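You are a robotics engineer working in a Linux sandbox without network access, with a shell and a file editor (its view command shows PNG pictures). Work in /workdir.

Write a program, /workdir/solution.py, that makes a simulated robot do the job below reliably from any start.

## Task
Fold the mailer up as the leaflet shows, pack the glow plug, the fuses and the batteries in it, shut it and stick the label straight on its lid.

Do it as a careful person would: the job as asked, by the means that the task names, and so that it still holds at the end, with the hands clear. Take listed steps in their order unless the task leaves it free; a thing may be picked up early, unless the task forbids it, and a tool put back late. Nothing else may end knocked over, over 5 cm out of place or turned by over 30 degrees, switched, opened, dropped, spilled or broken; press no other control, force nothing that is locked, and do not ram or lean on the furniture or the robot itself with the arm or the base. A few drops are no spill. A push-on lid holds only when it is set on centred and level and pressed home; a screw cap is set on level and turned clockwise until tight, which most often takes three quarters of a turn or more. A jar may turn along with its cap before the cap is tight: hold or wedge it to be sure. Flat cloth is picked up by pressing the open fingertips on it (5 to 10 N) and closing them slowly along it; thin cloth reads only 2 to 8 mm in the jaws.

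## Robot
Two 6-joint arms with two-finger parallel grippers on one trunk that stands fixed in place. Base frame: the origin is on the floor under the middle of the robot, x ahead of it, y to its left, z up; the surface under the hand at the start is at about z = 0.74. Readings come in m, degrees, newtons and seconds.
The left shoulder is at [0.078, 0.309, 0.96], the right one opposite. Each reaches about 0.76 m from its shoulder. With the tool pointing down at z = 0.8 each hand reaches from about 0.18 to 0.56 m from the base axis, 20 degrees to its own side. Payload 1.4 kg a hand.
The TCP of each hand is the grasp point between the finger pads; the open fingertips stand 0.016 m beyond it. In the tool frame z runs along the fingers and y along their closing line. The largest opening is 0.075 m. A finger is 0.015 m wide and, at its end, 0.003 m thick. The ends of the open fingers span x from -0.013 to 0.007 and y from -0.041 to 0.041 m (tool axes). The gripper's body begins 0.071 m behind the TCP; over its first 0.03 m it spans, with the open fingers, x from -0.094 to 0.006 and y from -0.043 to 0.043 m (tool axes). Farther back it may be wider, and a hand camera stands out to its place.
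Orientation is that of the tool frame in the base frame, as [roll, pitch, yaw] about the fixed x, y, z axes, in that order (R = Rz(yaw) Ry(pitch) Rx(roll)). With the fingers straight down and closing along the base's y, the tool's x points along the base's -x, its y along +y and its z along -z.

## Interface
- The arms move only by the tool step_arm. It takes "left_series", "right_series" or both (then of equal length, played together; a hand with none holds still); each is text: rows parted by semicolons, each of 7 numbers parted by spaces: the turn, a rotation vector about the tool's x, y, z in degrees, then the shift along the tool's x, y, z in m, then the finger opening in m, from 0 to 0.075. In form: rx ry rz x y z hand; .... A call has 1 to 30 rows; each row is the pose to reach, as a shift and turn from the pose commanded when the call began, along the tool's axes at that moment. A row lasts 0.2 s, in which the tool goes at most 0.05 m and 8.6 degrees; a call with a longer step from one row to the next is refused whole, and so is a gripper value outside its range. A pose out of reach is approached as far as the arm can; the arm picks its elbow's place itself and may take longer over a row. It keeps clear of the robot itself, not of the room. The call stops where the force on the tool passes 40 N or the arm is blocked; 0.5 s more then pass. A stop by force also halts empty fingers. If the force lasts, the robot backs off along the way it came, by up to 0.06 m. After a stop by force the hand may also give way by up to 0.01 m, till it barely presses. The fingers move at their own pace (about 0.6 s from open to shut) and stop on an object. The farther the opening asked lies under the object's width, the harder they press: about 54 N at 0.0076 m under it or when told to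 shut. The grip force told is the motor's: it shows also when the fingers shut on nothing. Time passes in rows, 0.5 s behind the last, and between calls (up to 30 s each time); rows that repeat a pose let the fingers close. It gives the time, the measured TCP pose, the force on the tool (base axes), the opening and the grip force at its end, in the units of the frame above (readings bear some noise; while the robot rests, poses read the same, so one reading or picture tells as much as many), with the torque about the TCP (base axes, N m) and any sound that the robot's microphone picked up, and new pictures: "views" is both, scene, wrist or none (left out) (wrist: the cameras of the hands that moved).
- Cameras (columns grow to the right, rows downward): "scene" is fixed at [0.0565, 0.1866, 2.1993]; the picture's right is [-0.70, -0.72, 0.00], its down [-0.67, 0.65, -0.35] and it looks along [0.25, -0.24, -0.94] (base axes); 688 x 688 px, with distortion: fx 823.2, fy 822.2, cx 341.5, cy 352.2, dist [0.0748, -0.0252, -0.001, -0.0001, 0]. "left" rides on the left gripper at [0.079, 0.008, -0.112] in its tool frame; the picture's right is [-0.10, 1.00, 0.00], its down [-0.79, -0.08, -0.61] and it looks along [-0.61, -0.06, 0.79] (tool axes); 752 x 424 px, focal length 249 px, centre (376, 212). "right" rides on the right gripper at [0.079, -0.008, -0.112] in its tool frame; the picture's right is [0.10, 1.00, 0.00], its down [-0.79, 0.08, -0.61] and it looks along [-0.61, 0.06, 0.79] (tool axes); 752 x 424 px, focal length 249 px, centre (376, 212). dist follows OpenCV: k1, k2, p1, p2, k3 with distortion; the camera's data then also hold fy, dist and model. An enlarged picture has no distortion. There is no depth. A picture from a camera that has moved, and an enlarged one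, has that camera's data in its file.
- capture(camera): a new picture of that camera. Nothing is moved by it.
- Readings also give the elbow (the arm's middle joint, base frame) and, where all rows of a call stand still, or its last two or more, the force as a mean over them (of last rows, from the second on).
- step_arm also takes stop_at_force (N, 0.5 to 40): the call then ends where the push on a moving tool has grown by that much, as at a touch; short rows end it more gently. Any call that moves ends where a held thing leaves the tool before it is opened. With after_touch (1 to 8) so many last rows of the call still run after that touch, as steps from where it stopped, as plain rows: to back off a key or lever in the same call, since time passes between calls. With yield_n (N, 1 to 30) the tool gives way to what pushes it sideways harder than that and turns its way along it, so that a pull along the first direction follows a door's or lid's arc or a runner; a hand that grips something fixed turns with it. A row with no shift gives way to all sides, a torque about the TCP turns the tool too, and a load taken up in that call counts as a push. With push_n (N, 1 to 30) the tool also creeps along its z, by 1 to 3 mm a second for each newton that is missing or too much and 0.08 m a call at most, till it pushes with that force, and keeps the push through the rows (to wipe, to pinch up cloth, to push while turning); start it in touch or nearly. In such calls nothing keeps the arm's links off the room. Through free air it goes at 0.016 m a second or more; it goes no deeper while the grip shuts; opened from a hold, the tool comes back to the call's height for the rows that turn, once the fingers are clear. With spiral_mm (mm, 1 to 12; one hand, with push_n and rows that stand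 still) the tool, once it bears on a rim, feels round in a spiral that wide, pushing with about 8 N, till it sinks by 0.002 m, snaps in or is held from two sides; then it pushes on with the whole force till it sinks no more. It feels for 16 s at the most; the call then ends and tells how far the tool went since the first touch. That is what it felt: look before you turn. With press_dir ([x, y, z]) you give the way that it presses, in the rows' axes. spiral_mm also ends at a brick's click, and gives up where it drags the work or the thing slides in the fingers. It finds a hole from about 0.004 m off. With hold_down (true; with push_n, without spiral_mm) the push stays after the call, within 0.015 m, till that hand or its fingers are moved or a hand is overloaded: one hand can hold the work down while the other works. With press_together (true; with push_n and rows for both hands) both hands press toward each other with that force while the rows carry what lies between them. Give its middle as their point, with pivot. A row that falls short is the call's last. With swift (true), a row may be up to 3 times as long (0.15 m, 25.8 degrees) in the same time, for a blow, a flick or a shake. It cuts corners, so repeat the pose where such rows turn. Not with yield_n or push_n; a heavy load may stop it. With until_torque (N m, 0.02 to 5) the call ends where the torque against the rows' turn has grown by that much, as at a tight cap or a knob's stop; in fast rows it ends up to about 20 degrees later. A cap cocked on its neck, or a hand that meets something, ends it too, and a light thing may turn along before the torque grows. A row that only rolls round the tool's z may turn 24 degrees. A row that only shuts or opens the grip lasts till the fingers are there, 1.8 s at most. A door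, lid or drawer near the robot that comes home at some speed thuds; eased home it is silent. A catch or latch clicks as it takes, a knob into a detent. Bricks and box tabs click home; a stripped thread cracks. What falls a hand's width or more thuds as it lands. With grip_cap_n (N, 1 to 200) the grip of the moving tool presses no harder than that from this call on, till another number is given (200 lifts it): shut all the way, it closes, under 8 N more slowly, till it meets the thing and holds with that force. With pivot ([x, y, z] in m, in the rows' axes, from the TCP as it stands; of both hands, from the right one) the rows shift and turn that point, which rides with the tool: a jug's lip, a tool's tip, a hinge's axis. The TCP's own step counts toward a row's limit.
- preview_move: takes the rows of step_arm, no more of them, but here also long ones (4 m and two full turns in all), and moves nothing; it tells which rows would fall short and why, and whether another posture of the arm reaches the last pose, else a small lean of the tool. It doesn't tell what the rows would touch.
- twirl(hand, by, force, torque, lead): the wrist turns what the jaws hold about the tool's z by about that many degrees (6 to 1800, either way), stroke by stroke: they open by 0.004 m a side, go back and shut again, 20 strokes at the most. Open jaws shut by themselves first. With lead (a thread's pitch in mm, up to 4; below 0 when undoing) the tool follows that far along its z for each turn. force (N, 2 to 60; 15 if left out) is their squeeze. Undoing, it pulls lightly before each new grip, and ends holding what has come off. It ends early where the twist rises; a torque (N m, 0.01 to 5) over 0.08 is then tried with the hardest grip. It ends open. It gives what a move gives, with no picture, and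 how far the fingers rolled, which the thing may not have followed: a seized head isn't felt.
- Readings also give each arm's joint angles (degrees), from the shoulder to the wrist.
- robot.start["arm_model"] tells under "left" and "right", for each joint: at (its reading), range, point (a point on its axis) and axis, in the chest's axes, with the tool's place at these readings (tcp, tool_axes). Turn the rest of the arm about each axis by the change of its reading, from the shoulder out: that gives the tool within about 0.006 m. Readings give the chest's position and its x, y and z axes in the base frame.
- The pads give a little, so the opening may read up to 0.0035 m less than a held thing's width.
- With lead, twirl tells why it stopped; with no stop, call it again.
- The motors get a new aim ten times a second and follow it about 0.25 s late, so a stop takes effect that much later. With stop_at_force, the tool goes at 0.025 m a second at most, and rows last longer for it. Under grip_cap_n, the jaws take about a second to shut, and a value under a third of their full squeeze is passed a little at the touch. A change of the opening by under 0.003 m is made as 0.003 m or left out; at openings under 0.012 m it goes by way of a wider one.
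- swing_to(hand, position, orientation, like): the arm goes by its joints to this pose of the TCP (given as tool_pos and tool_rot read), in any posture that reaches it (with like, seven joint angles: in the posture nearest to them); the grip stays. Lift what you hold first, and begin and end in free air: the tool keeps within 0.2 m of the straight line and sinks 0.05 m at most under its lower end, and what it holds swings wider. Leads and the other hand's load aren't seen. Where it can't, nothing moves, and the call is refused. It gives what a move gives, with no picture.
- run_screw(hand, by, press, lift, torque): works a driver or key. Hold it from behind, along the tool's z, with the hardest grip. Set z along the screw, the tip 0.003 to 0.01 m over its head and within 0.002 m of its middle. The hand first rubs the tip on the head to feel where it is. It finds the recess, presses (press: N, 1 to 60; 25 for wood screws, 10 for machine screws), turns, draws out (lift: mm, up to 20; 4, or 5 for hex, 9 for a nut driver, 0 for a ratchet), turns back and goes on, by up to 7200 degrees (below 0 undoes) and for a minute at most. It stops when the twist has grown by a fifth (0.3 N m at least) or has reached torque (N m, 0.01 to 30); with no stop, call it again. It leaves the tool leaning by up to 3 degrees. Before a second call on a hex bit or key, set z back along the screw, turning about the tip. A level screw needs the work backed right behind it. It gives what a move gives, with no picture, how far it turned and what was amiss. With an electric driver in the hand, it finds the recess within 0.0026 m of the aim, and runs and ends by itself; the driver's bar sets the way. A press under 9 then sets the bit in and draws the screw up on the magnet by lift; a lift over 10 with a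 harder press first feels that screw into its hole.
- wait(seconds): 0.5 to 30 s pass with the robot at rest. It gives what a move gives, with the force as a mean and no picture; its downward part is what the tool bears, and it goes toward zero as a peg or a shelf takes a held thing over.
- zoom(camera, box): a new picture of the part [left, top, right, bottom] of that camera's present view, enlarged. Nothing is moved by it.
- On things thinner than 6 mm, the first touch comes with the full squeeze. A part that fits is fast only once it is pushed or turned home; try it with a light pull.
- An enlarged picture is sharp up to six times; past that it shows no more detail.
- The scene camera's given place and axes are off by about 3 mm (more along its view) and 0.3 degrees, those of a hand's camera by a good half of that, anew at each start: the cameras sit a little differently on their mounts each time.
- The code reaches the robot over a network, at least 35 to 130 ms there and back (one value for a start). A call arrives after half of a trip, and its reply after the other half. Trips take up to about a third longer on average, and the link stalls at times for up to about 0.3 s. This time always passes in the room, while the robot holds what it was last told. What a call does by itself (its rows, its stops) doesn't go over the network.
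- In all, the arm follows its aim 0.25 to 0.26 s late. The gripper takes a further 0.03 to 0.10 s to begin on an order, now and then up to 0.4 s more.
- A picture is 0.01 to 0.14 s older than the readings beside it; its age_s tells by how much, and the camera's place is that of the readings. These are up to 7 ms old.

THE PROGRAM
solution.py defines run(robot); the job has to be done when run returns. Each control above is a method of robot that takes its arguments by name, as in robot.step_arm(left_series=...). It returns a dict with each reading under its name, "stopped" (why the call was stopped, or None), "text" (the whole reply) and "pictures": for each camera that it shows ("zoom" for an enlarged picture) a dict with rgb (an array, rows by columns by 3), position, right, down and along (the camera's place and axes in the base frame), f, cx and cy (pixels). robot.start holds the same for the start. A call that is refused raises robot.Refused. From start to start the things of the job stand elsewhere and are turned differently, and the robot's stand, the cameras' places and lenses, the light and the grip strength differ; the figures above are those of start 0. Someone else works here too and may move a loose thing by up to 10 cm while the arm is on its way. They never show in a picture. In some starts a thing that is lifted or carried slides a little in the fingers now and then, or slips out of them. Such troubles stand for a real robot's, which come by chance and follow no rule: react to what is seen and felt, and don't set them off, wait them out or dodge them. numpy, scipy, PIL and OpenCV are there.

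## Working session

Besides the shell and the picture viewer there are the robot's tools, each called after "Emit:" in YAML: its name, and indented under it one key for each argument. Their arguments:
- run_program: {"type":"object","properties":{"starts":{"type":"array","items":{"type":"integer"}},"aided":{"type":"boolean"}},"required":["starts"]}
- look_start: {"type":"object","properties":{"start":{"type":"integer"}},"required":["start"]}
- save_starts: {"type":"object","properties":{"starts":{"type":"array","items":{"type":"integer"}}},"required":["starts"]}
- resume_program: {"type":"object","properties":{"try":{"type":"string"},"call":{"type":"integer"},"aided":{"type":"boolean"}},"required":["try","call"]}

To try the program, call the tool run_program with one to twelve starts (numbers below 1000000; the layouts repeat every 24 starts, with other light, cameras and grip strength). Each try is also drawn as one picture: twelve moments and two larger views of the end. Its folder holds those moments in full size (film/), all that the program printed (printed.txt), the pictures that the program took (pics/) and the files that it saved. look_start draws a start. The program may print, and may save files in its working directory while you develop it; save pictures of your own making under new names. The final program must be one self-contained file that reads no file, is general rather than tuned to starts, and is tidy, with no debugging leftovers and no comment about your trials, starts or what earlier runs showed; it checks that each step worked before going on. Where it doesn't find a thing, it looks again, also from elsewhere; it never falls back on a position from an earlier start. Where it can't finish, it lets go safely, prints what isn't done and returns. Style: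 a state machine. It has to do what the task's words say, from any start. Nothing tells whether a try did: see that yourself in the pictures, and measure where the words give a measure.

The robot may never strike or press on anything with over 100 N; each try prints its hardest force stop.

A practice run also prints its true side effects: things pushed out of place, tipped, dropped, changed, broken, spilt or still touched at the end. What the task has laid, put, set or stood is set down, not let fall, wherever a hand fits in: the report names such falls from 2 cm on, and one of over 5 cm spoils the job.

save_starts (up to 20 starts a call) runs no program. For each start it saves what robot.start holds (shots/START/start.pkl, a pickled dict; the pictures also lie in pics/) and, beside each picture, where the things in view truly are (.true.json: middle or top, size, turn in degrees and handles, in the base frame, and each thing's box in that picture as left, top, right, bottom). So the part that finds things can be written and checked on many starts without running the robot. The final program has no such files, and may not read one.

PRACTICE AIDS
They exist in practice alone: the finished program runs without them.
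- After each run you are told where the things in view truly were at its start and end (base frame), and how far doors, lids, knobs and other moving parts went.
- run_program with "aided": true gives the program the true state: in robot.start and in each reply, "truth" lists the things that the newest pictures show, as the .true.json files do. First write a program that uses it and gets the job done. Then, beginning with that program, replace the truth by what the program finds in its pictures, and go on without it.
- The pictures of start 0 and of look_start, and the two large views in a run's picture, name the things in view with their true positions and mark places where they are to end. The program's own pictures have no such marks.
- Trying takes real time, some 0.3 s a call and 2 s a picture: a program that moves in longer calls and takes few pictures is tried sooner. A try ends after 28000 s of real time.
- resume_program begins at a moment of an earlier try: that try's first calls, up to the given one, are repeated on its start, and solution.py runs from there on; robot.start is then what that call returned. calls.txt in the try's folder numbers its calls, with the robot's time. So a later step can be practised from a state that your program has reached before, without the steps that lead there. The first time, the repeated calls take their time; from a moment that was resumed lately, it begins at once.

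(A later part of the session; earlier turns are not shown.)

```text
truly, at the start (base frame, m): mailer middle [0.463, 0.122, 0.741], turned -92.0 degrees; glow plug middle [0.383, 0.494, 0.749], turned -162.0 degrees; mailer inside top [0.467, 0.122, 0.743], turned -92.0 degrees; fuses middle [0.605, 0.341, 0.748], turned -20.0 degrees; batteries middle [0.557, 0.425, 0.748], turned 69.0 degrees; label middle [0.534, -0.277, 0.815], turned -101.0 degrees; mailer right front ear middle [0.375, 0.01, 0.741], turned to -0.0 degrees (shut 90.0, open 0.0); mailer front wall middle [0.377, 0.125, 0.741], turned to 0.0 degrees (shut 90.0, open 0.0); mailer right outer wall middle [0.459, 0.0, 0.741], turned to -0.0 degrees (shut 90.0, open 0.0); mailer right wall top middle [0.458, -0.032, 0.741], turned to 0.0 degrees (shut 90.0, open 0.0); mailer right inner wall middle [0.457, -0.064, 0.741], turned to 0.0 degrees (shut 90.0, open 0.0); mailer left front ear middle [0.382, 0.24, 0.741], turned to -0.0 degrees (shut 90.0, open 0.0); mailer right back ear middle [0.543, 0.005, 0.741], turned to 0.0 degrees (shut 90.0, open 0.0); mailer left inner wall middle [0.468, 0.309, 0.741], turned to 0.0 degrees (shut 90.0, open 0.0); mailer left wall top middle [0.467, 0.277, 0.741], turned to 0.0 degrees (shut 90.0, open 0.0); mailer left outer wall middle [0.466, 0.245, 0.741], turned to -0.0 degrees (shut 90.0, open 0.0)
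truly, at the end (base frame, m): mailer middle [0.392, 0.092, 0.742], turned -91.0 degrees; glow plug middle [0.383, 0.494, 0.749], turned -162.0 degrees; mailer inside top [0.396, 0.092, 0.743], turned -91.0 degrees; fuses middle [0.605, 0.341, 0.748], turned -20.0 degrees; batteries middle [0.557, 0.425, 0.748], turned 69.0 degrees; label middle [0.534, -0.277, 0.815], turned -101.0 degrees; mailer left inner wall middle [0.395, 0.279, 0.742], turned to 0.1 degrees (shut 90.0, open 0.0); mailer right inner wall middle [0.388, -0.094, 0.742], turned to 0.0 degrees (shut 90.0, open 0.0); mailer left wall top middle [0.395, 0.247, 0.742], turned to -0.1 degrees (shut 90.0, open 0.0); mailer right wall top middle [0.389, -0.062, 0.742], turned to 0.0 degrees (shut 90.0, open 0.0); mailer left front ear middle [0.31, 0.209, 0.742], turned to 0.0 degrees (shut 90.0, open 0.0); mailer right front ear middle [0.305, -0.021, 0.742], turned to 0.1 degrees (shut 90.0, open 0.0); mailer left outer wall middle [0.394, 0.215, 0.742], turned to 0.0 degrees (shut 90.0, open 0.0); mailer right outer wall middle [0.389, -0.03, 0.742], turned to -0.0 degrees (shut 90.0, open 0.0); mailer left back ear middle [0.478, 0.206, 0.742], turned to 0.2 degrees (shut 90.0, open 0.0); mailer right back ear middle [0.474, -0.024, 0.742], turned to 0.1 degrees (shut 90.0, open 0.0)
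truly, parts that move: mailer right front ear turns from 90 (shut) to 0 (open) degrees: -0 at the start, -0 to 0.1 on the way, 0.1 at the end; mailer front wall turns from 90 (shut) to 0 (open) degrees: 0 at the start, 0 to 0.1 on the way, 0.1 at the end; mailer right outer wall turns from 90 (shut) to 0 (open) degrees: -0 at the start, -0 to -0 on the way, -0 at the end; mailer right wall top turns from 90 (shut) to 0 (open) degrees: 0 at the start, 0 to 0 on the way, 0 at the end; mailer right inner wall turns from 90 (shut) to 0 (open) degrees: 0 at the start, 0 to 0 on the way, 0 at the end; mailer left front ear turns from 90 (shut) to 0 (open) degrees: -0 at the start, -0 to -0 on the way, 0 at the end; mailer right back ear turns from 90 (shut) to 0 (open) degrees: 0 at the start, 0 to 0.1 on the way, 0.1 at the end; mailer left inner wall turns from 90 (shut) to 0 (open) degrees: 0 at the start, 0 to 0.1 on the way, 0.1 at the end

start 28: the program ran to its end; ended at 207 s after 159 calls; force stops 1, the hardest at 40 N; side effects: none; picture: runs/056_start28/film.png
truly, at the start (base frame, m): mailer middle [0.427, 0.033, 0.741], turned -82.0 degrees; glow plug middle [0.591, 0.281, 0.749], turned -61.0 degrees; mailer inside top [0.431, 0.033, 0.743], turned -82.0 degrees; fuses middle [0.608, 0.382, 0.748], turned -158.0 degrees; batteries middle [0.464, 0.356, 0.748], turned -18.0 degrees; label middle [0.554, -0.31, 0.815], turned -119.0 degrees; label feeder middle [0.59, -0.33, 0.777], turned -119.0 degrees; mailer right inner wall middle [0.452, -0.152, 0.741], turned to 0.0 degrees (shut 90.0, open 0.0); mailer right front ear middle [0.359, -0.092, 0.741], turned to -0.0 degrees (shut 90.0, open 0.0); mailer right wall top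 middle [0.448, -0.121, 0.741], turned to 0.0 degrees (shut 90.0, open 0.0); mailer right outer wall middle [0.444, -0.089, 0.741], turned to -0.0 degrees (shut 90.0, open 0.0); mailer left inner wall middle [0.401, 0.218, 0.741], turned to 0.0 degrees (shut 90.0, open 0.0)
truly, at the end (base frame, m): mailer middle [0.421, 0.026, 0.741], turned -11.0 degrees; glow plug middle [0.489, 0.457, 0.749], turned -60.0 degrees; mailer inside top [0.421, 0.03, 0.743], turned -11.0 degrees; fuses middle [0.608, 0.382, 0.748], turned -158.0 degrees; batteries middle [0.39, 0.427, 0.748], turned -20.0 degrees; label middle [0.554, -0.31, 0.815], turned -119.0 degrees; mailer left lid wing middle [0.353, 0.213, 0.742], turned to 0.1 degrees (shut 90.0, open 0.0); mailer tuck flap middle [0.47, 0.27, 0.748], turned to 13.6 degrees (shut 90.0, open 0.0); mailer left back ear middle [0.325, 0.131, 0.742], turned to 0.1 degrees (shut 90.0, open 0.0); mailer lid middle [0.454, 0.192, 0.742], turned to -0.0 degrees (shut 90.0, open 0.0); mailer left front ear middle [0.291, -0.034, 0.742], turned to 0.0 degrees (shut 90.0, open 0.0); mailer front wall middle [0.404, -0.058, 0.742], turned to 0.2 degrees (shut 90.0, open 0.0); mailer back wall middle [0.438, 0.11, 0.742], turned to 0.0 degrees (shut 90.0, open 0.0); label feeder middle [0.59, -0.33, 0.777], turned -119.0 degrees; mailer left inner wall middle [0.238, 0.063, 0.742], turned to 0.0 degrees (shut 90.0, open 0.0); mailer left wall top middle [0.269, 0.057, 0.742], turned to 0.0 degrees (shut 90.0, open 0.0)
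truly, parts that move: mailer right inner wall turns from 90 (shut) to 0 (open) degrees: 0 at the start, 0 to 0.1 on the way, 0 at the end; mailer right front ear turns from 90 (shut) to 0 (open) degrees: -0 at the start, -0 to -0 on the way, 0 at the end; mailer right wall top turns from 90 (shut) to 0 (open) degrees: 0 at the start, -0.1 to 0 on the way, -0 at the end; mailer right outer wall turns from 90 (shut) to 0 (open) degrees: -0 at the start, -0 to 0.1 on the way, 0.1 at the end; mailer left inner wall turns from 90 (shut) to 0 (open) degrees: 0 at the start, 0 to 0 on the way, 0 at the end; mailer right back ear turns from 90 (shut) to 0 (open) degrees: 0 at the start, 0 to 0.1 on the way, 0.1 at the end; mailer front wall turns from 90 (shut) to 0 (open) degrees: -0 at the start, -0 to 0.5 on the way, 0.2 at the end; mailer right lid wing turns from 90 (shut) to 0 (open) degrees: 0 at the start, 0 to 0 on the way, 0 at the end

start 53: the program ran to its end; ended at 321 s after 292 calls; force stops 0; side effects: none; picture: runs/056_start53/film.png
truly, at the start (base frame, m): mailer middle [0.384, -0.03, 0.741], turned -87.0 degrees; glow plug middle [0.316, 0.297, 0.749], turned -17.0 degrees; mailer inside top [0.388, -0.03, 0.743], turned -87.0 degrees; fuses middle [0.569, 0.198, 0.748], turned -48.0 degrees; batteries middle [0.426, 0.321, 0.748], turned -30.0 degrees; label middle [0.498, -0.377, 0.815], turned -55.0 degrees; mailer right front ear middle [0.306, -0.149, 0.741], turned to -0.0 degrees (shut 90.0, open 0.0); mailer left front ear middle [0.293, 0.08, 0.741], turned to -0.0 degrees (shut 90.0, open 0.0); mailer left inner wall middle [0.373, 0.156, 0.741], turned to 0.0 degrees (shut 90.0, open 0.0); mailer left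 wall top middle [0.375, 0.125, 0.741], turned to 0.0 degrees (shut 90.0, open 0.0); mailer front wall middle [0.298, -0.035, 0.741], turned to 0.0 degrees (shut 90.0, open 0.0); mailer left outer wall middle [0.376, 0.092, 0.741], turned to -0.0 degrees (shut 90.0, open 0.0); mailer right outer wall middle [0.391, -0.152, 0.741], turned to -0.0 degrees (shut 90.0, open 0.0); mailer right wall top middle [0.392, -0.185, 0.741], turned to 0.0 degrees (shut 90.0, open 0.0); mailer right inner wall middle [0.394, -0.216, 0.741], turned to 0.0 degrees (shut 90.0, open 0.0); mailer left back ear middle [0.461, 0.09, 0.741], turned to 0.0 degrees (shut 90.0, open 0.0)
truly, at the end (base frame, m): mailer middle [0.382, -0.03, 0.742], turned -86.0 degrees; glow plug middle [0.32, 0.43, 0.749], turned -15.0 degrees; mailer inside top [0.386, -0.03, 0.743], turned -86.0 degrees; fuses middle [0.557, 0.324, 0.748], turned -46.0 degrees; batteries middle [0.426, 0.321, 0.748], turned -30.0 degrees; label middle [0.498, -0.377, 0.815], turned -55.0 degrees; mailer left inner wall middle [0.37, 0.156, 0.742], turned to -0.0 degrees (shut 90.0, open 0.0); mailer right inner wall middle [0.393, -0.216, 0.742], turned to -0.0 degrees (shut 90.0, open 0.0); mailer left wall top middle [0.372, 0.124, 0.742], turned to -0.0 degrees (shut 90.0, open 0.0); mailer right wall top middle [0.391, -0.185, 0.742], turned to -0.0 degrees (shut 90.0, open 0.0); mailer right front ear middle [0.305, -0.15, 0.742], turned to 0.0 degrees (shut 90.0, open 0.0); mailer left front ear middle [0.291, 0.079, 0.742], turned to 0.0 degrees (shut 90.0, open 0.0); mailer left outer wall middle [0.374, 0.092, 0.742], turned to 0.0 degrees (shut 90.0, open 0.0); mailer right outer wall middle [0.389, -0.152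, 0.742], turned to 0.0 degrees (shut 90.0, open 0.0); label feeder middle [0.531, -0.354, 0.777], turned -55.0 degrees; mailer left back ear middle [0.459, 0.09, 0.742], turned to 0.0 degrees (shut 90.0, open 0.0)
truly, parts that move: mailer right front ear turns from 90 (shut) to 0 (open) degrees: -0 at the start, -0 to -0 on the way, 0 at the end; mailer left front ear turns from 90 (shut) to 0 (open) degrees: -0 at the start, -0 to -0 on the way, 0 at the end; mailer left inner wall turns from 90 (shut) to 0 (open) degrees: 0 at the start, 0 to 0 on the way, -0 at the end; mailer left wall top turns from 90 (shut) to 0 (open) degrees: 0 at the start, 0 to 0 on the way, -0 at the end; mailer front wall turns from 90 (shut) to 0 (open) degrees: 0 at the start, 0 to 0 on the way, 0 at the end; mailer left outer wall turns from 90 (shut) to 0 (open) degrees: -0 at the start, -0 to -0 on the way, 0 at the end; mailer right outer wall turns from 90 (shut) to 0 (open) degrees: -0 at the start, -0 to -0 on the way, 0 at the end; mailer right wall top turns from 90 (shut) to 0 (open) degrees: 0 at the start, 0 to 0 on the way, -0 at the end

start 30: the program ran to its end; ended at 401 s after 302 calls; force stops 1, the hardest at 40 N; side effects: none; picture: runs/056_start30/film.png
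truly, at the start (base frame, m): mailer middle [0.42, 0.133, 0.741], turned -82.0 degrees; glow plug middle [0.54, 0.469, 0.749], turned 23.0 degrees; mailer inside top [0.424, 0.134, 0.743], turned -82.0 degrees; fuses middle [0.516, 0.375, 0.748], turned -113.0 degrees; batteries middle [0.414, 0.4, 0.748], turned -17.0 degrees; label middle [0.397, -0.261, 0.815], turned -102.0 degrees; mailer right front ear middle [0.352, 0.008, 0.741], turned to -0.0 degrees (shut 90.0, open 0.0); mailer front wall middle [0.336, 0.122, 0.741], turned to 0.0 degrees (shut 90.0, open 0.0); mailer right outer wall middle [0.437, 0.012, 0.741], turned to -0.0 degrees (shut 90.0, open 0.0); mailer right wall top middle [0.441, -0.02, 0.741], turned to 0.0 degrees (shut 90.0, open 0.0); mailer right inner wall middle [0.446, -0.052, 0.741], turned to 0.0 degrees (shut 90.0, open 0.0); mailer right back ear middle [0.519, 0.031, 0.741], turned to 0.0 degrees (shut 90.0, open 0.0); mailer left front ear middle [0.321, 0.235, 0.741], turned to -0.0 degrees (shut 90.0, open 0.0); label feeder middle [0.438, -0.27, 0.777], turned -102.0 degrees; mailer back wall middle [0.505, 0.145, 0.741], turned to -0.0 degrees (shut 90.0, open 0.0); mailer left outer wall middle [0.403, 0.255, 0.741], turned to -0.0 degrees (shut 90.0, open 0.0)
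truly, at the end (base frame, m): mailer middle [0.435, 0.13, 0.741], turned -90.0 degrees; glow plug middle [0.541, 0.518, 0.749], turned -35.0 degrees; mailer inside top [0.439, 0.13, 0.743], turned -90.0 degrees; fuses middle [0.459, 0.528, 0.748], turned -113.0 degrees; batteries middle [0.379, 0.513, 0.748], turned -17.0 degrees; label middle [0.397, -0.261, 0.815], turned -102.0 degrees; label feeder middle [0.438, -0.27, 0.777], turned -102.0 degrees; mailer left inner wall middle [0.435, 0.317, 0.742], turned to -0.0 degrees (shut 90.0, open 0.0); mailer left front ear middle [0.372, 0.245, 0.768], turned to -0.5 degrees (shut 90.0, open 0.0); mailer right front ear middle [0.371, 0.016, 0.768], turned to -0.5 degrees (shut 90.0, open 0.0); mailer right inner wall middle [0.434, -0.056, 0.742], turned to -0.0 degrees (shut 90.0, open 0.0); mailer left wall top middle [0.435, 0.285, 0.742], turned to -0.0 degrees (shut 90.0, open 0.0); mailer right wall top middle [0.434, -0.024, 0.742], turned to 0.0 degrees (shut 90.0, open 0.0); mailer left outer wall middle [0.435, 0.253, 0.742], turned to 0.0 degrees (shut 90.0, open 0.0); mailer right outer wall middle [0.434, 0.008, 0.742], turned to 0.3 degrees (shut 90.0, open 0.0); mailer left lid wing middle [0.533, 0.233, 0.847], turned to 0.1 degrees (shut 90.0, open 0.0)
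truly, parts that move: mailer right front ear turns from 90 (shut) to 0 (open) degrees: -0 at the start, -9.4 to 0.1 on the way, -0.5 at the end; mailer front wall turns from 90 (shut) to 0 (open) degrees: 0 at the start, 0 to 139.3 on the way, 77.4 at the end; mailer right outer wall turns from 90 (shut) to 0 (open) degrees: -0 at the start, -0 to 2.4 on the way, 0.3 at the end; mailer right wall top turns from 90 (shut) to 0 (open) degrees: 0 at the start, -0.1 to 0 on the way, 0 at the end; mailer right inner wall turns from 90 (shut) to 0 (open) degrees: 0 at the start, -0.1 to 0 on the way, -0 at the end; mailer right back ear turns from 90 (shut) to 0 (open) degrees: 0 at the start, -0.1 to 17.6 on the way, 16.5 at the end; mailer left front ear turns from 90 (shut) to 0 (open) degrees: -0 at the start, -9.4 to 0.1 on the way, -0.5 at the end; mailer back wall turns from 90 (shut) to 0 (open) degrees: -0 at the start, -0 to 129.4 on the way, 65.2 at the end

start 55: the program ran to its end; ended at 698 s after 440 calls; force stops 0; side effects: none; picture: runs/056_start55/film.png
truly, at the start (base frame, m): mailer middle [0.54, 0.047, 0.741], turned 91.0 degrees; glow plug middle [0.742, 0.394, 0.749], turned 34.0 degrees; mailer inside top [0.536, 0.047, 0.743], turned 91.0 degrees; fuses middle [0.532, 0.533, 0.748], turned -133.0 degrees; batteries middle [0.464, 0.328, 0.748], turned -53.0 degrees; label middle [0.489, -0.276, 0.815], turned -121.0 degrees; mailer tuck flap middle [0.291, 0.043, 0.741], turned to -0.0 degrees (shut 90.0, open 0.0); mailer left lid wing middle [0.372, -0.059, 0.741], turned to 0.0 degrees (shut 90.0, open 0.0); mailer lid middle [0.371, 0.045, 0.741], turned to -0.0 degrees (shut 90.0, open 0.0); mailer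 right lid wing middle [0.368, 0.148, 0.741], turned to 0.0 degrees (shut 90.0, open 0.0); mailer right back ear middle [0.454, 0.161, 0.741], turned to 0.0 degrees (shut 90.0, open 0.0); mailer left back ear middle [0.458, -0.069, 0.741], turned to 0.0 degrees (shut 90.0, open 0.0); mailer back wall middle [0.455, 0.046, 0.741], turned to -0.0 degrees (shut 90.0, open 0.0); mailer right inner wall middle [0.537, 0.234, 0.741], turned to 0.0 degrees (shut 90.0, open 0.0); mailer right wall top middle [0.538, 0.202, 0.741], turned to 0.0 degrees (shut 90.0, open 0.0); mailer right outer wall middle [0.538, 0.17, 0.741], turned to -0.0 degrees (shut 90.0, open 0.0)
truly, at the end (base frame, m): mailer middle [0.425, 0.123, 0.741], turned -89.0 degrees; glow plug middle [0.742, 0.394, 0.749], turned 34.0 degrees; mailer inside top [0.429, 0.123, 0.743], turned -89.0 degrees; fuses middle [0.532, 0.533, 0.748], turned -133.0 degrees; batteries middle [0.531, 0.413, 0.748], turned -57.0 degrees; label middle [0.489, -0.276, 0.815], turned -121.0 degrees; mailer right inner wall middle [0.426, 0.008, 0.816], turned to 57.2 degrees (shut 90.0, open 0.0); mailer right wall top middle [0.426, -0.008, 0.79], turned to 17.9 degrees (shut 90.0, open 0.0); mailer left inner wall middle [0.422, 0.309, 0.743], turned to 0.1 degrees (shut 90.0, open 0.0); mailer left wall top middle [0.422, 0.277, 0.742], turned to 0.0 degrees (shut 90.0, open 0.0); mailer left front ear middle [0.386, 0.221, 0.772], turned to 69.4 degrees (shut 90.0, open 0.0); mailer right front ear middle [0.39, 0.029, 0.772], turned to 82.8 degrees (shut 90.0, open 0.0); mailer right outer wall middle [0.426, 0.011, 0.764], turned to 51.6 degrees (shut 90.0, open 0.0); mailer left outer wall middle [0.423, 0.245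, 0.742], turned to 0.6 degrees (shut 90.0, open 0.0); mailer left lid wing middle [0.512, 0.227, 0.851], turned to 0.0 degrees (shut 90.0, open 0.0); label feeder middle [0.524, -0.297, 0.777], turned -121.0 degrees
truly, parts that move: mailer tuck flap turns from 90 (shut) to 0 (open) degrees: -0 at the start, -0 to 37.7 on the way, 12.7 at the end; mailer left lid wing turns from 90 (shut) to 0 (open) degrees: 0 at the start, 0 to 0 on the way, 0 at the end; mailer lid turns from 90 (shut) to 0 (open) degrees: -0 at the start, -1.2 to 13.8 on the way, -1.2 at the end; mailer right lid wing turns from 90 (shut) to 0 (open) degrees: 0 at the start, -1.5 to 0.2 on the way, -1.4 at the end; mailer right back ear turns from 90 (shut) to 0 (open) degrees: 0 at the start, -1.2 to 146.1 on the way, 83.2 at the end; mailer left back ear turns from 90 (shut) to 0 (open) degrees: 0 at the start, -1.2 to 143.4 on the way, 66.4 at the end; mailer back wall turns from 90 (shut) to 0 (open) degrees: -0 at the start, -0 to 134.9 on the way, 73.8 at the end; mailer right inner wall turns from 90 (shut) to 0 (open) degrees: 0 at the start, 0 to 119.2 on the way, 57.2 at the end

start 32: the program ran to its end; ended at 175 s after 161 calls; force stops 0; side effects: none; picture: runs/056_start32/film.png
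truly, at the start (base frame, m): mailer middle [0.489, 0.07, 0.741], turned -57.0 degrees; glow plug middle [0.306, 0.317, 0.749], turned 172.0 degrees; mailer inside top [0.493, 0.072, 0.743], turned -57.0 degrees; fuses middle [0.286, 0.387, 0.748], turned 160.0 degrees; batteries middle [0.539, 0.416, 0.748], turned 125.0 degrees; label middle [0.512, -0.274, 0.815], turned -52.0 degrees; mailer left inner wall middle [0.387, 0.226, 0.741], turned to 0.0 degrees (shut 90.0, open 0.0); mailer left wall top middle [0.405, 0.199, 0.741], turned to 0.0 degrees (shut 90.0, open 0.0); mailer left outer wall middle [0.422, 0.172, 0.741], turned to -0.0 degrees (shut 90.0, open 0.0); mailer left front ear middle [0.356, 0.12, 0.741], turned to -0.0 degrees (shut 90.0, open 0.0); mailer left back ear middle [0.497, 0.212, 0.741], turned to 0.0 degrees (shut 90.0, open 0.0); label feeder middle [0.544, -0.249, 0.777], turned -52.0 degrees; mailer left lid wing middle [0.576, 0.249, 0.741], turned to 0.0 degrees (shut 90.0, open 0.0); mailer front wall middle [0.418, 0.023, 0.741], turned to 0.0 degrees (shut 90.0, open 0.0); mailer back wall middle [0.561, 0.116, 0.741], turned to -0.0 degrees (shut 90.0, open 0.0); mailer right front ear middle [0.482, -0.073, 0.741], turned to -0.0 degrees (shut 90.0, open 0.0)
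truly, at the end (base frame, m): mailer middle [0.415, 0.048, 0.742], turned -3.0 degrees; glow plug middle [0.311, 0.468, 0.749], turned -175.0 degrees; mailer inside top [0.415, 0.052, 0.743], turned -3.0 degrees; fuses middle [0.288, 0.504, 0.748], turned -176.0 degrees; batteries middle [0.539, 0.416, 0.748], turned 125.0 degrees; label middle [0.512, -0.274, 0.815], turned -52.0 degrees; mailer left lid wing middle [0.32, 0.223, 0.742], turned to 0.0 degrees (shut 90.0, open 0.0); mailer tuck flap middle [0.426, 0.297, 0.742], turned to -0.0 degrees (shut 90.0, open 0.0); mailer lid middle [0.423, 0.217, 0.742], turned to -0.0 degrees (shut 90.0, open 0.0); label feeder middle [0.544, -0.249, 0.777], turned -52.0 degrees; mailer left back ear middle [0.304, 0.137, 0.742], turned to 0.0 degrees (shut 90.0, open 0.0); mailer left front ear middle [0.296, -0.031, 0.742], turned to 0.0 degrees (shut 90.0, open 0.0); mailer front wall middle [0.411, -0.037, 0.742], turned to 0.1 degrees (shut 90.0, open 0.0); mailer back wall middle [0.419, 0.133, 0.742], turned to 0.0 degrees (shut 90.0, open 0.0); mailer right lid wing middle [0.526, 0.213, 0.742], turned to 0.0 degrees (shut 90.0, open 0.0); mailer left outer wall middle [0.293, 0.053, 0.742], turned to 0.0 degrees (shut 90.0, open 0.0)
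truly, parts that move: mailer left inner wall turns from 90 (shut) to 0 (open) degrees: 0 at the start, 0 to 0 on the way, -0 at the end; mailer left wall top turns from 90 (shut) to 0 (open) degrees: 0 at the start, 0 to 0 on the way, 0 at the end; mailer left outer wall turns from 90 (shut) to 0 (open) degrees: -0 at the start, -0 to -0 on the way, 0 at the end; mailer left front ear turns from 90 (shut) to 0 (open) degrees: -0 at the start, -0 to -0 on the way, 0 at the end; mailer left back ear turns from 90 (shut) to 0 (open) degrees: 0 at the start, 0 to 0 on the way, 0 at the end; mailer left lid wing turns from 90 (shut) to 0 (open) degrees: 0 at the start, 0 to 0 on the way, 0 at the end; mailer front wall turns from 90 (shut) to 0 (open) degrees: 0 at the start, 0 to 0.1 on the way, 0.1 at the end; mailer back wall turns from 90 (shut) to 0 (open) degrees: -0 at the start, -0 to -0 on the way, 0 at the end

start 57: the program ran to its end; ended at 243 s after 229 calls; force stops 1, the hardest at 40 N; side effects: none; picture: runs/056_start57/film.png
truly, at the start (base frame, m): mailer middle [0.466, 0.059, 0.741], turned -142.0 degrees; glow plug middle [0.559, 0.439, 0.749], turned 87.0 degrees; mailer inside top [0.468, 0.056, 0.743], turned -142.0 degrees; fuses middle [0.54, 0.306, 0.748], turned -128.0 degrees; batteries middle [0.387, 0.372, 0.748], turned 42.0 degrees; label middle [0.485, -0.282, 0.815], turned -83.0 degrees; mailer right inner wall middle [0.319, -0.057, 0.741], turned to 0.0 degrees (shut 90.0, open 0.0); mailer right wall top middle [0.344, -0.037, 0.741], turned to 0.0 degrees (shut 90.0, open 0.0); mailer right outer wall middle [0.37, -0.017, 0.741], turned to -0.0 degrees (shut 90.0, open 0.0); mailer right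 front ear middle [0.323, 0.054, 0.741], turned to -0.0 degrees (shut 90.0, open 0.0); mailer right back ear middle [0.428, -0.078, 0.741], turned to 0.0 degrees (shut 90.0, open 0.0); mailer right lid wing middle [0.491, -0.138, 0.741], turned to 0.0 degrees (shut 90.0, open 0.0); mailer front wall middle [0.413, 0.126, 0.741], turned to 0.0 degrees (shut 90.0, open 0.0); mailer back wall middle [0.519, -0.008, 0.741], turned to -0.0 degrees (shut 90.0, open 0.0); mailer left front ear middle [0.503, 0.197, 0.741], turned to -0.0 degrees (shut 90.0, open 0.0); mailer lid middle [0.571, -0.073, 0.741], turned to -0.0 degrees (shut 90.0, open 0.0)
truly, at the end (base frame, m): mailer middle [0.402, 0.1, 0.742], turned -140.0 degrees; glow plug middle [0.559, 0.439, 0.749], turned 87.0 degrees; mailer inside top [0.405, 0.097, 0.743], turned -140.0 degrees; fuses middle [0.466, 0.423, 0.748], turned -126.0 degrees; batteries middle [0.367, 0.436, 0.748], turned 43.0 degrees; label middle [0.485, -0.282, 0.815], turned -83.0 degrees; mailer right lid wing middle [0.432, -0.096, 0.742], turned to 0.0 degrees (shut 90.0, open 0.0); mailer right back ear middle [0.368, -0.038, 0.742], turned to 0.1 degrees (shut 90.0, open 0.0); mailer right inner wall middle [0.259, -0.019, 0.742], turned to -0.0 degrees (shut 90.0, open 0.0); label feeder middle [0.526, -0.277, 0.777], turned -83.0 degrees; mailer right wall top middle [0.283, 0.001, 0.742], turned to -0.0 degrees (shut 90.0, open 0.0); mailer left front ear middle [0.436, 0.239, 0.742], turned to 0.0 degrees (shut 90.0, open 0.0); mailer right outer wall middle [0.308, 0.022, 0.742], turned to 0.0 degrees (shut 90.0, open 0.0); mailer front wall middle [0.347, 0.166, 0.741], turned to 0.0 degrees (shut 90.0, open 0.0);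 mailer lid middle [0.511, -0.029, 0.741], turned to 0.0 degrees (shut 90.0, open 0.0); mailer tuck flap middle [0.562, -0.091, 0.741], turned to -0.0 degrees (shut 90.0, open 0.0)
truly, parts that move: mailer right inner wall turns from 90 (shut) to 0 (open) degrees: 0 at the start, 0 to 0 on the way, -0 at the end; mailer right wall top turns from 90 (shut) to 0 (open) degrees: 0 at the start, 0 to 0 on the way, -0 at the end; mailer right outer wall turns from 90 (shut) to 0 (open) degrees: -0 at the start, -0 to -0 on the way, 0 at the end; mailer right front ear turns from 90 (shut) to 0 (open) degrees: -0 at the start, -0 to 0.1 on the way, 0.1 at the end; mailer right back ear turns from 90 (shut) to 0 (open) degrees: 0 at the start, 0 to 0.1 on the way, 0.1 at the end; mailer right lid wing turns from 90 (shut) to 0 (open) degrees: 0 at the start, 0 to 0 on the way, 0 at the end; mailer front wall turns from 90 (shut) to 0 (open) degrees: 0 at the start, 0 to 0.1 on the way, 0 at the end; mailer back wall turns from 90 (shut) to 0 (open) degrees: -0 at the start, -0 to -0 on the way, -0 at the end

start 34: the program ran to its end; ended at 169 s after 137 calls; force stops 0; side effects: none; picture: runs/056_start34/film.png
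truly, at the start (base frame, m): mailer middle [0.536, 0.057, 0.741], turned 133.0 degrees; glow plug middle [0.309, 0.243, 0.749], turned 146.0 degrees; mailer inside top [0.533, 0.054, 0.743], turned 133.0 degrees; fuses middle [0.671, 0.287, 0.748], turned 74.0 degrees; batteries middle [0.519, 0.287, 0.748], turned 74.0 degrees; label middle [0.327, -0.368, 0.815], turned -99.0 degrees; mailer tuck flap middle [0.353, -0.113, 0.741], turned to -0.0 degrees (shut 90.0, open 0.0); mailer lid middle [0.412, -0.058, 0.741], turned to -0.0 degrees (shut 90.0, open 0.0); mailer right lid wing middle [0.341, 0.016, 0.741], turned to 0.0 degrees (shut 90.0, open 0.0); mailer left lid wing middle [0.482, -0.135, 0.741], turned to 0.0 degrees (shut 90.0, open 0.0); mailer back wall middle [0.473, -0.001, 0.741], turned to -0.0 degrees (shut 90.0, open 0.0); mailer right inner wall middle [0.408, 0.194, 0.741], turned to 0.0 degrees (shut 90.0, open 0.0); mailer right back ear middle [0.396, 0.084, 0.741], turned to 0.0 degrees (shut 90.0, open 0.0); mailer right wall top middle [0.43, 0.17, 0.741], turned to 0.0 degrees (shut 90.0, open 0.0); mailer left back ear middle [0.553, -0.084, 0.741], turned to 0.0 degrees (shut 90.0, open 0.0); mailer right outer wall middle [0.452, 0.147, 0.741], turned to -0.0 degrees (shut 90.0, open 0.0)
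truly, at the end (base frame, m): mailer middle [0.436, 0.119, 0.742], turned 175.0 degrees; glow plug middle [0.319, 0.426, 0.749], turned 147.0 degrees; mailer inside top [0.435, 0.115, 0.743], turned 175.0 degrees; fuses middle [0.671, 0.287, 0.748], turned 74.0 degrees; batteries middle [0.546, 0.367, 0.748], turned 75.0 degrees; label middle [0.327, -0.368, 0.815], turned -99.0 degrees; mailer tuck flap middle [0.413, -0.13, 0.742], turned to 0.7 degrees (shut 90.0, open 0.0); label feeder middle [0.368, -0.375, 0.777], turned -99.0 degrees; mailer right lid wing middle [0.317, -0.042, 0.742], turned to 0.1 degrees (shut 90.0, open 0.0); mailer lid middle [0.42, -0.05, 0.741], turned to 0.0 degrees (shut 90.0, open 0.0); mailer right front ear middle [0.329, 0.213, 0.742], turned to 0.0 degrees (shut 90.0, open 0.0); mailer right back ear middle [0.314, 0.045, 0.742], turned to 0.1 degrees (shut 90.0, open 0.0); mailer left lid wing middle [0.523, -0.061, 0.742], turned to 0.1 degrees (shut 90.0, open 0.0); mailer back wall middle [0.428, 0.033, 0.742], turned to -0.0 degrees (shut 90.0, open 0.0); mailer front wall middle [0.444, 0.203, 0.742], turned to 0.0 degrees (shut 90.0, open 0.0); mailer right wall top middle [0.282, 0.133, 0.742], turned to -0.0 degrees (shut 90.0, open 0.0)
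truly, parts that move: mailer tuck flap turns from 90 (shut) to 0 (open) degrees: -0 at the start, -0 to 0.7 on the way, 0.7 at the end; mailer lid turns from 90 (shut) to 0 (open) degrees: -0 at the start, -0 to -0 on the way, 0 at the end; mailer right lid wing turns from 90 (shut) to 0 (open) degrees: 0 at the start, 0 to 0.1 on the way, 0.1 at the end; mailer left lid wing turns from 90 (shut) to 0 (open) degrees: 0 at the start, 0 to 0.1 on the way, 0.1 at the end; mailer back wall turns from 90 (shut) to 0 (open) degrees: -0 at the start, -0.1 to -0 on the way, -0 at the end; mailer right inner wall turns from 90 (shut) to 0 (open) degrees: 0 at the start, 0 to 0 on the way, 0 at the end; mailer right back ear turns from 90 (shut) to 0 (open) degrees: 0 at the start, 0 to 0.1 on the way, 0.1 at the end; mailer right wall top turns from 90 (shut) to 0 (open) degrees: 0 at the start, 0 to 0 on the way, -0 at the end

start 59: the program ran to its end; ended at 461 s after 376 calls; force stops 0; side effects: none; picture: runs/056_start59/film.png
truly, at the start (base frame, m): mailer middle [0.456, 0.106, 0.741], turned -151.0 degrees; glow plug middle [0.379, 0.293, 0.749], turned 85.0 degrees; mailer inside top [0.458, 0.103, 0.743], turned -151.0 degrees; fuses middle [0.295, 0.378, 0.748], turned 121.0 degrees; batteries middle [0.543, 0.336, 0.748], turned 151.0 degrees; label middle [0.394, -0.347, 0.815], turned -105.0 degrees; mailer right inner wall middle [0.293, 0.016, 0.741], turned to 0.0 degrees (shut 90.0, open 0.0); mailer right wall top middle [0.321, 0.032, 0.741], turned to 0.0 degrees (shut 90.0, open 0.0); mailer right outer wall middle [0.349, 0.047, 0.741], turned to -0.0 degrees (shut 90.0, open 0.0); mailer right back ear middle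 [0.396, -0.023, 0.741], turned to 0.0 degrees (shut 90.0, open 0.0); mailer right front ear middle [0.315, 0.125, 0.741], turned to -0.0 degrees (shut 90.0, open 0.0); mailer front wall middle [0.415, 0.181, 0.741], turned to 0.0 degrees (shut 90.0, open 0.0); mailer right lid wing middle [0.448, -0.093, 0.741], turned to 0.0 degrees (shut 90.0, open 0.0); mailer left front ear middle [0.516, 0.235, 0.741], turned to -0.0 degrees (shut 90.0, open 0.0); mailer back wall middle [0.498, 0.031, 0.741], turned to -0.0 degrees (shut 90.0, open 0.0); mailer lid middle [0.538, -0.042, 0.741], turned to -0.0 degrees (shut 90.0, open 0.0)
truly, at the end (base frame, m): mailer middle [0.447, 0.084, 0.741], turned -91.0 degrees; glow plug middle [0.387, 0.481, 0.749], turned 86.0 degrees; mailer inside top [0.451, 0.084, 0.743], turned -91.0 degrees; fuses middle [0.295, 0.378, 0.748], turned 121.0 degrees; batteries middle [0.538, 0.392, 0.748], turned 149.0 degrees; label middle [0.394, -0.347, 0.815], turned -105.0 degrees; label feeder middle [0.433, -0.357, 0.777], turned -105.0 degrees; mailer left inner wall middle [0.451, 0.271, 0.742], turned to 0.0 degrees (shut 90.0, open 0.0); mailer left front ear middle [0.385, 0.2, 0.768], turned to -0.4 degrees (shut 90.0, open 0.0); mailer right inner wall middle [0.443, -0.102, 0.742], turned to 0.1 degrees (shut 90.0, open 0.0); mailer left wall top middle [0.45, 0.239, 0.742], turned to -0.0 degrees (shut 90.0, open 0.0); mailer right wall top middle [0.444, -0.071, 0.742], turned to -0.0 degrees (shut 90.0, open 0.0); mailer right front ear middle [0.405, -0.006, 0.775], turned to 87.8 degrees (shut 90.0, open 0.0); mailer left outer wall middle [0.449, 0.207, 0.742], turned to 0.0 degrees (shut 90.0, open 0.0); mailer right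 outer wall middle [0.444, -0.038, 0.742], turned to 0.5 degrees (shut 90.0, open 0.0); mailer right back ear middle [0.496, -0.011, 0.778], turned to 79.0 degrees (shut 90.0, open 0.0)
truly, parts that move: mailer right inner wall turns from 90 (shut) to 0 (open) degrees: 0 at the start, 0 to 0.1 on the way, 0.1 at the end; mailer right wall top turns from 90 (shut) to 0 (open) degrees: 0 at the start, -0.1 to 0 on the way, -0 at the end; mailer right outer wall turns from 90 (shut) to 0 (open) degrees: -0 at the start, -0 to 0.6 on the way, 0.5 at the end; mailer right back ear turns from 90 (shut) to 0 (open) degrees: 0 at the start, 0 to 140.4 on the way, 79 at the end; mailer right front ear turns from 90 (shut) to 0 (open) degrees: -0 at the start, -11.3 to 154.2 on the way, 87.8 at the end; mailer front wall turns from 90 (shut) to 0 (open) degrees: 0 at the start, 0 to 140.2 on the way, 74 at the end; mailer right lid wing turns from 90 (shut) to 0 (open) degrees: 0 at the start, 0 to 0.1 on the way, 0.1 at the end; mailer left front ear turns from 90 (shut) to 0 (open) degrees: -0 at the start, -11.3 to 0.1 on the way, -0.4 at the end
```

```bash
cd /workdir; for n in 24 49 26 51 28 53 30 55 32 57 34 59; do f=runs/056_start$n/log.txt; echo "== $n: $(grep -c OOR $f) OOR, $(grep -c RESYNC $f) resync; $(grep -h 'Stopped\|TRACE' $f | cut -c1-200)"; grep -h "TROUBLE" $f | cut -c7-120 | sort | uniq -c | head -4; done; grep -h OOR runs/056*/log.txt | cut -c1-230 | head -12
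```

```text
== 24: 0 OOR, 0 resync; 199.6 PRINT Stopped: bending the front to 40 degrees: it does not succeed
== 49: 0 OOR, 0 resync; 246.7 PRINT Stopped: bending the front to 40 degrees: it does not succeed
== 26: 1 OOR, 1 resync; 218.3 PRINT Stopped: bending the front to 40 degrees: it does not succeed
== 51: 0 OOR, 0 resync; 231.2 PRINT Stopped: trouble in move_mailer: stopped in row 8 (right hand): the arm was blocked; the commanded pose is now the measured one
      5 TROUBLE move_mailer stopped in row 8 (right hand): the arm was blocked (hand on something outside); the commanded 
      4 TROUBLE move_mailer stopped in row 8 (right hand): the arm was blocked; the commanded pose is now the measured one
== 28: 0 OOR, 1 resync; 198.6 PRINT Stopped: bending the front to 40 degrees: it does not succeed
      1 TROUBLE raise_walls stopped in row 9 (left hand): the force on the tool passed its limit at 40 N (the readings are
== 53: 0 OOR, 0 resync; 311.0 PRINT Stopped: trouble in move_mailer: stopped in row 6 (left hand): the arm was blocked (hand on something outside); the commanded pose is now the measured one
      5 TROUBLE move_mailer stopped in row 5 (left hand): the arm was blocked (hand on something outside); the commanded p
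      4 TROUBLE move_mailer stopped in row 6 (left hand): the arm was blocked (hand on something outside); the commanded p
== 30: 0 OOR, 0 resync; 391.3 PRINT Stopped: bending the right back ear to 150 degrees: it does not succeed
      1 TROUBLE move_mailer stopped in row 17 (right hand): the force on the tool passed its limit at 40 N (the readings a
== 55: 0 OOR, 0 resync; 682.0 PRINT Stopped: bending the right outer to 250 degrees: it does not succeed
== 32: 2 OOR, 1 resync; 167.4 PRINT Stopped: bending the flap to 42 degrees: it does not succeed
      5 TROUBLE raise_walls the right hand cannot reach its place
== 57: 0 OOR, 0 resync; 235.4 PRINT Stopped: trouble in move_mailer: stopped in row 5 (right hand): the arm was blocked (hand on something outside); the commanded pose is now the measured one
      1 TROUBLE move_mailer stopped in row 3 (right hand): the force on the tool passed its limit at 40 N (the readings ar
      8 TROUBLE move_mailer stopped in row 5 (right hand): the arm was blocked (hand on something outside); the commanded 
== 34: 0 OOR, 0 resync; 158.7 PRINT Stopped: bending the flap to 42 degrees: it does not succeed
== 59: 3 OOR, 2 resync; 451.5 PRINT Stopped: bending the left back ear to 150 degrees: it does not succeed
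      5 TROUBLE fold_ears the left hand cannot reach its place
      1 TROUBLE move_mailer a hand cannot follow its way
      1 TROUBLE move_mailer stopped in row 10 (right hand): the arm was blocked (hand on something outside); the commanded
 53.8 TEXT right hand OOR: row 4 (row 4: the arm would meet the robot's body; short by 0.009 m and 2.0 degrees) rows 5 in 1.5
 12.0 TEXT left hand OOR: row 3 (row 3: the arm would meet the robot's body; short by 0.006 m and 1.0 degrees) rows 5 in 1.3
 12.8 TEXT left hand OOR: row 1 (row 1: the arm would meet the robot's body; short by 0.006 m and 1.0 degrees) rows 2 in 0.8
101.1 TEXT left hand OOR: row 8 (row 8: the arm would meet the robot's body; short by 0.015 m and 1.0 degrees) rows 10 in 2.3
101.9 TEXT left hand OOR: row 1 (row 1: the arm would meet the robot's body; short by 0.013 m and 1.0 degrees) rows 2 in 0.8
300.1 TEXT right hand OOR: row 1 (row 1: the arm would meet the other arm; short by 0.004 m and 0.0 degrees) rows 2 in 0.8
```

```bash
cd /workdir; cat > dev/v.sh <<'E'
#!/bin/bash
# v.sh RUN START from to [grep-v pattern]
f=/workdir/runs/$(printf %03d $((10#$1)))_start$2/log.txt
awk -v a=$3 -v b=$4 '$1>=a && $1<=b' $f | grep -v "spot \|PRINT Not\| site \|${5:-xxxx}" | sed -E 's/array\(//g; s/\]\)/]/g; s/ +/ /g; s/\[ /[/g; s/ \]/]/g; s/([0-9])\.[0-9]?([] ,])/\1\2/g' | cut -c1-${W:-200}
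E
chmod +x dev/v.sh; dev/v.sh 56 24 0 150 "see.* ok"
```

```text
 3 -- survey > lay_plan | @480,-133,-123 @489,-136,-125 t0 c7
 3 drag batteries [543 239] [563 280] [215, 608, 94]
 16 landed ([-4, -0, -2], [1, 0, 9])
 18 hauling lag [10] l [-385 -171 15] aim [-378 -164 17] F [5 -3 8] | @489,-136,-125 t0
 19 hauling lag [9] l [-384 -171 15] aim [-371 -157 17] F [4 -5 8] | @489,-136,-125 t0
 20 dragged [553 280 5] 15.0
 22 -- move_carton | @480,-133,-123 @489,-136,-125 t0 c21
 22 drag glow plug [433 195] [453 368] [215, 608]
 30 landed ([-1, -1 , -2], [-0, -0, 13])
 34 hauling lag [14] l [-400 -313 19] aim [-388 -306 20] F [5 -1 8] | @489,-136,-125 t0
 35 hauling lag [10] l [-397 -310 20] aim [-376 -299 20] F [-2 3 6] | @489,-136,-125 t0
 37 dragged [440 369 10] 20.3
 39 -- move_carton | @480,-133,-123 @489,-136,-125 t0 c33
 39 drag fuses [416 79] [365 324] [331]
 48 landed ([-3, 1, -2], [-0, -0, 11])
 54 hauling lag [9] l [-307 -367 17] aim [-303 -358 17] F [2 3 9] | @489,-136,-125 t0
 55 hauling lag [8] l [-305 -366 15] aim [-299 -350 17] F [1 -1 10] | @489,-136,-125 t0
 56 dragged [345 321 8] 15.5
 58 -- move_carton | @480,-133,-123 @489,-136,-125 t0 c47
 58 move [480 -132] -123 -> [405 40] -180.0
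 62 tracks ('right', [0, 0], [480, -132], [371, 22], 10, -158, 22)
 70 landed ([-2, -1, 1], [0, 0, 15])
 75 hauling lag [5] r [-74 -173 9] aim [-69 -175 5] F [3 3 11] | @414,-13,-129 t0
 76 hauling lag [6] r [-75 -176 10] aim [-64 -178 5] F [-1 4 8] | @413,-11,-129 t0
 77 hauled [396 -2 -123] @413,-11,-129 t0
 79 -- move_mailer | @400,-2,-127 @413,-11,-129 t0 c63
 79 move [399 -2] -127 -> [405 40] 180.0
 79 tracks ('left', [0, -84], [332, 48], [418, 96], 9, 137, 22) ('right', [0, 248], [596, -152], [452, -233], 9, -165, 22)
 90 landed ([-0, -1, -1], [0, 0, 12]) ([-0, -0, 1], [1, 0, 14])
 94 hauling lag [6, 3] l [-96 -42 2] aim [-90 -44 5] F [2 -4 7] r [148 183 5] aim [151 182 5] F [-5 4 9] | @422,-4,-163 t0
 95 hauling lag [6, 2] l [-94 -40 4] aim [-84 -47 5] F [-0 1 5] r [150 181 5] aim [155 181 5] F [-5 3 8] | @422,-4,-164 t0
 96 hauled [422 15 -165] @422,-4,-164 t0
 98 -- move_mailer | @408,7,-162 @422,-4,-164 t0 c78
 98 move [407 7] -161 -> [405 40] 180.0
 98 tracks ('left', [-0, -84], [381, 87], [420, 93], 4, 147, 22) ('right', [-0, 248], [485 , -228], [420, -238], 4, -170, 22)
108 landed ([-1, -2, -2], [-0, 0, 12]) ([-5, -2, 0], [-0, 0, 11])
110 hauling lag [4, 1] l [-42 -77 2] aim [-38 -77 5] F [5 -3 8] r [64 236 5] aim [64 237 5] F [-4 0 8] | @431,-6,-175 t0
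110 hauled [422 10 -176] @431,-6,-175 t0
112 -- move_mailer | @417,6,-173 @431,-6,-176 t0 c92
118 hold l [42 162 2] aim [35 165 4] F [-1 -6 23] | @431,-6,-176 t0
121 touch flap [4 -2 0] F [-1 14 3]
123 stroke 37/42 off 1 push 6 out 0 r [39 266 32] aim [39 265 36] F [0 13 3] | fl=36 @431,-6,-176 t0
127 -- raise_walls | fl=15(16) @417,3,-174 @431,-7,-175 t0 c104
134 hold r [42 36 4] aim [35 35 4] F [0 8 24] | @431,-6,-176 t0
137 touch front [1 2 -1] F [2 -13 1]
139 stroke 69/40 off 54 push 6 out 0 l [21 -28 51] aim [36 -102 36] F [0 -1 -1] | @431,-6,-176 t0
143 -- raise_walls | @417,4,-174 @431,-5,-176 t0 c116
148 hold r [43 36 4] aim [35 35 4] F [0 7 24] | @431,-4,-176 t0
```

```bash
cd /workdir; for n in 24 49 26 28 34 30 55 59; do echo "== $n"; W=150 dev/v.sh 56 $n 0 330 | grep -A1 "touch f[lr]" | grep -v "^--" | paste - - | sed 's/push [0-9]* out 0//' | cut -c1-175 | head -7; done
```

```text
== 24
121 touch flap [4 -2 0] F [-1 14 3]	123 stroke 37/42 off 1  r [39 266 32] aim [39 265 36] F [0 13 3] | fl=36 @431,-6,-176 t0
137 touch front [1 2 -1] F [2 -13 1]	139 stroke 69/40 off 54  l [21 -28 51] aim [36 -102 36] F [0 -1 -1] | @431,-6,-176 t0
151 touch front [-14 66 17] F [3 -2 0]	152 stroke 70/40 off 53  l [14 -24 58] aim [29 -99 43] F [0 -1 -0] | @431,-4,-176 t0
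164 touch front [-10 67 13] F [2 -2 -0]	167 stroke 70/40 off 55  l [15 -21 59] aim [29 -99 43] F [1 -1 -1] | @431,-3,-176 t0
179 touch front [-16 68 18] F [2 -1 0]	181 stroke 69/40 off 55  l [15 -23 54] aim [29 -99 43] F [0 -0 -1] | @431,-3,-176 t0
193 touch front [-11 68 13] F [2 -2 1]	195 stroke 69/40 off 55  l [17 -22 56] aim [29 -99 43] F [0 -0 -1] | @431,-3,-176 t0
== 49
106 touch flap [-3 -4 0] F [-3 13 3]	108 stroke 71/42 off 34  l [-35 211 35] aim [-38 263 35] F [2 0 -2] | @423,25,6 t0
121 touch flap [-3 -5 1] F [-2 12 5]	122 stroke 71/42 off 34  l [-34 210 36] aim [-38 261 36] F [-0 1 -1] | @423,25,6 t0
135 touch flap [-4 -5 0] F [-3 13 3]	136 stroke 44/42 off 1  l [-38 260 36] aim [-39 261 35] F [-0 12 3] | fl=42 @423,25,6 t0
185 touch front [-2 1 -1] F [-4 -16 1]	187 stroke 69/40 off 59  r [-40 -21 44] aim [-37 -103 36] F [-4 -3 -1] | @417,119,5 t0
199 touch front [-2 2 -1] F [-5 -16 1]	201 stroke 70/40 off 61  r [-32 -18 52] aim [-37 -102 36] F [-4 -4 -0] | @417,118,5 t0
213 touch front [-0 1 -1] F [-4 -15 1]	215 stroke 70/40 off 58  r [-34 -21 48] aim [-35 -103 36] F [-4 -3 -0] | @417,117,5 t0
227 touch front [6 78 26] F [-4 -2 0]	229 stroke 69/40 off 61  r [-25 -14 59] aim [-29 -99 43] F [-5 -5 -0] | @417,115,5 t0
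== 26
106 touch flap [4 -4 -0] F [3 12 2]	108 stroke 71/42 off 35  r [28 210 38] aim [39 263 35] F [0 0 -1] | @404,26,175 t0
121 touch flap [5 -4 0] F [4 12 2]	123 stroke 72/42 off 35  r [28 210 39] aim [40 262 35] F [0 0 -1] | @404,26,175 t0
136 touch flap [4 -4 -0] F [3 13 1]	137 stroke 41/42 off 1  r [39 262 34] aim [39 262 35] F [-0 12 3] | fl=39 @404,25,175 t0
152 touch front [3 2 0] F [3 -13 2]	155 stroke 69/40 off 46  l [29 -35 43] aim [38 -102 37] F [-0 -0 -1] | @404,26,175 t0
167 touch front [3 3 -1] F [4 -13 3]	170 stroke 69/40 off 46  l [30 -34 42] aim [38 -101 36] F [1 -0 -1] | @404,27,175 t0
183 touch front [3 3 -1] F [4 -13 1]	185 stroke 69/40 off 46  l [30 -34 40] aim [38 -101 35] F [1 -0 -1] | @404,28,175 t0
197 touch front [4 3 -1] F [3 -14 2]	200 stroke 69/40 off 48  l [32 -31 42] aim [39 -101 36] F [0 -0 -0] | @404,29,175 t0
== 28
111 touch flap [-4 -0 0] F [-0 13 1]	113 stroke 34/42 off 1  l [-38 270 29] aim [-39 266 35] F [-0 13 1] | fl=33 @420,24,-12 t0
127 touch front [-0 4 0] F [-3 -14 2]	130 stroke 69/40 off 64  r [-16 -17 66] aim [-35 -101 38] F [-2 -2 -1] | @421,26,-12 t0
143 touch front [-0 4 0] F [-3 -14 1]	145 stroke 69/40 off 64  r [-17 -16 66] aim [-35 -100 38] F [-2 -2 -0] | @420,25,-12 t0
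158 touch front [-3 4 0] F [-2 -14 0]	160 stroke 70/40 off 63  r [-23 -15 63] aim [-38 -100 37] F [-1 -2 -1] | @420,25,-12 t0
173 touch front [-1 4 1] F [-2 -15 2]	175 stroke 69/40 off 65  r [-19 -16 66] aim [-36 -100 38] F [-2 -1 0] | @420,25,-12 t0
== 34
 96 touch flap [1 -6 -1] F [3 13 1]	 97 stroke 71/42 off 48  r [21 194 44] aim [36 261 34] F [-1 -0 -1] | @436,119,175 t0
110 touch flap [2 -6 -0] F [4 13 -0]	112 stroke 71/42 off 49  r [22 193 46] aim [37 261 34] F [1 -0 -1] | @436,119,175 t0
124 touch flap [1 -6 0] F [2 13 1]	126 stroke 71/42 off 50  r [21 191 47] aim [36 261 36] F [0 0 -1] | @436,119,175 t0
138 touch flap [-10 -62 12] F [3 2 -0]	140 stroke 72/42 off 50  r [17 191 49] aim [29 261 41] F [0 1 -1] | @436,119,175 t0
152 touch flap [-11 -61 11] F [2 2 0]	154 stroke 71/42 off 49  r [14 193 49] aim [29 261 41] F [0 0 -2] | @436,119,175 t0
== 30
150 touch flap [0 -4 -1] F [2 11 2]	150 !hands 18 row 3/4
166 touch front [-6 3 -1] F [-3 -13 2]	169 TEXT stops so far: 1, the hardest at 40 N
227 touch front [-3 -0 2] F [-1 -3 4]	228 TEXT stops so far: 1, the hardest at 40 N
== 55
111 touch flap [-4 -4 -1] F [-3 12 3]	113 stroke 39/42 off 1  l [-39 264 31] aim [-39 263 34] F [0 12 2] | fl=38 @430,-3,6 t0
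127 touch front [-3 4 -0] F [-3 -13 2]	129 stroke 31/40 off 1  r [-37 -105 28] aim [-38 -100 36] F [1 -13 0] | fr=28 @430,-3,6 t0
186 touch front [-1 3 1] F [-3 -2 2]	188 stroke 59/60 off 1  r [-35 -81 33] aim [-35 -81 35] F [0 -5 -2] | fr=55 ba=70 @414,53,5 t0
== 59
222 touch flap [-2 -4 -1] F [2 12 3]	224 TEXT stops so far: 1
236 touch flap [-4 -6 0] F [3 11 3]	238 TEXT stops so far: 1
252 touch front [-5 2 -0] F [-4 -14 2]	254 TEXT stops so far: 1
295 touch front [-2 -3 2] F [-3 -5 5]	296 TEXT stops so far: 1
```

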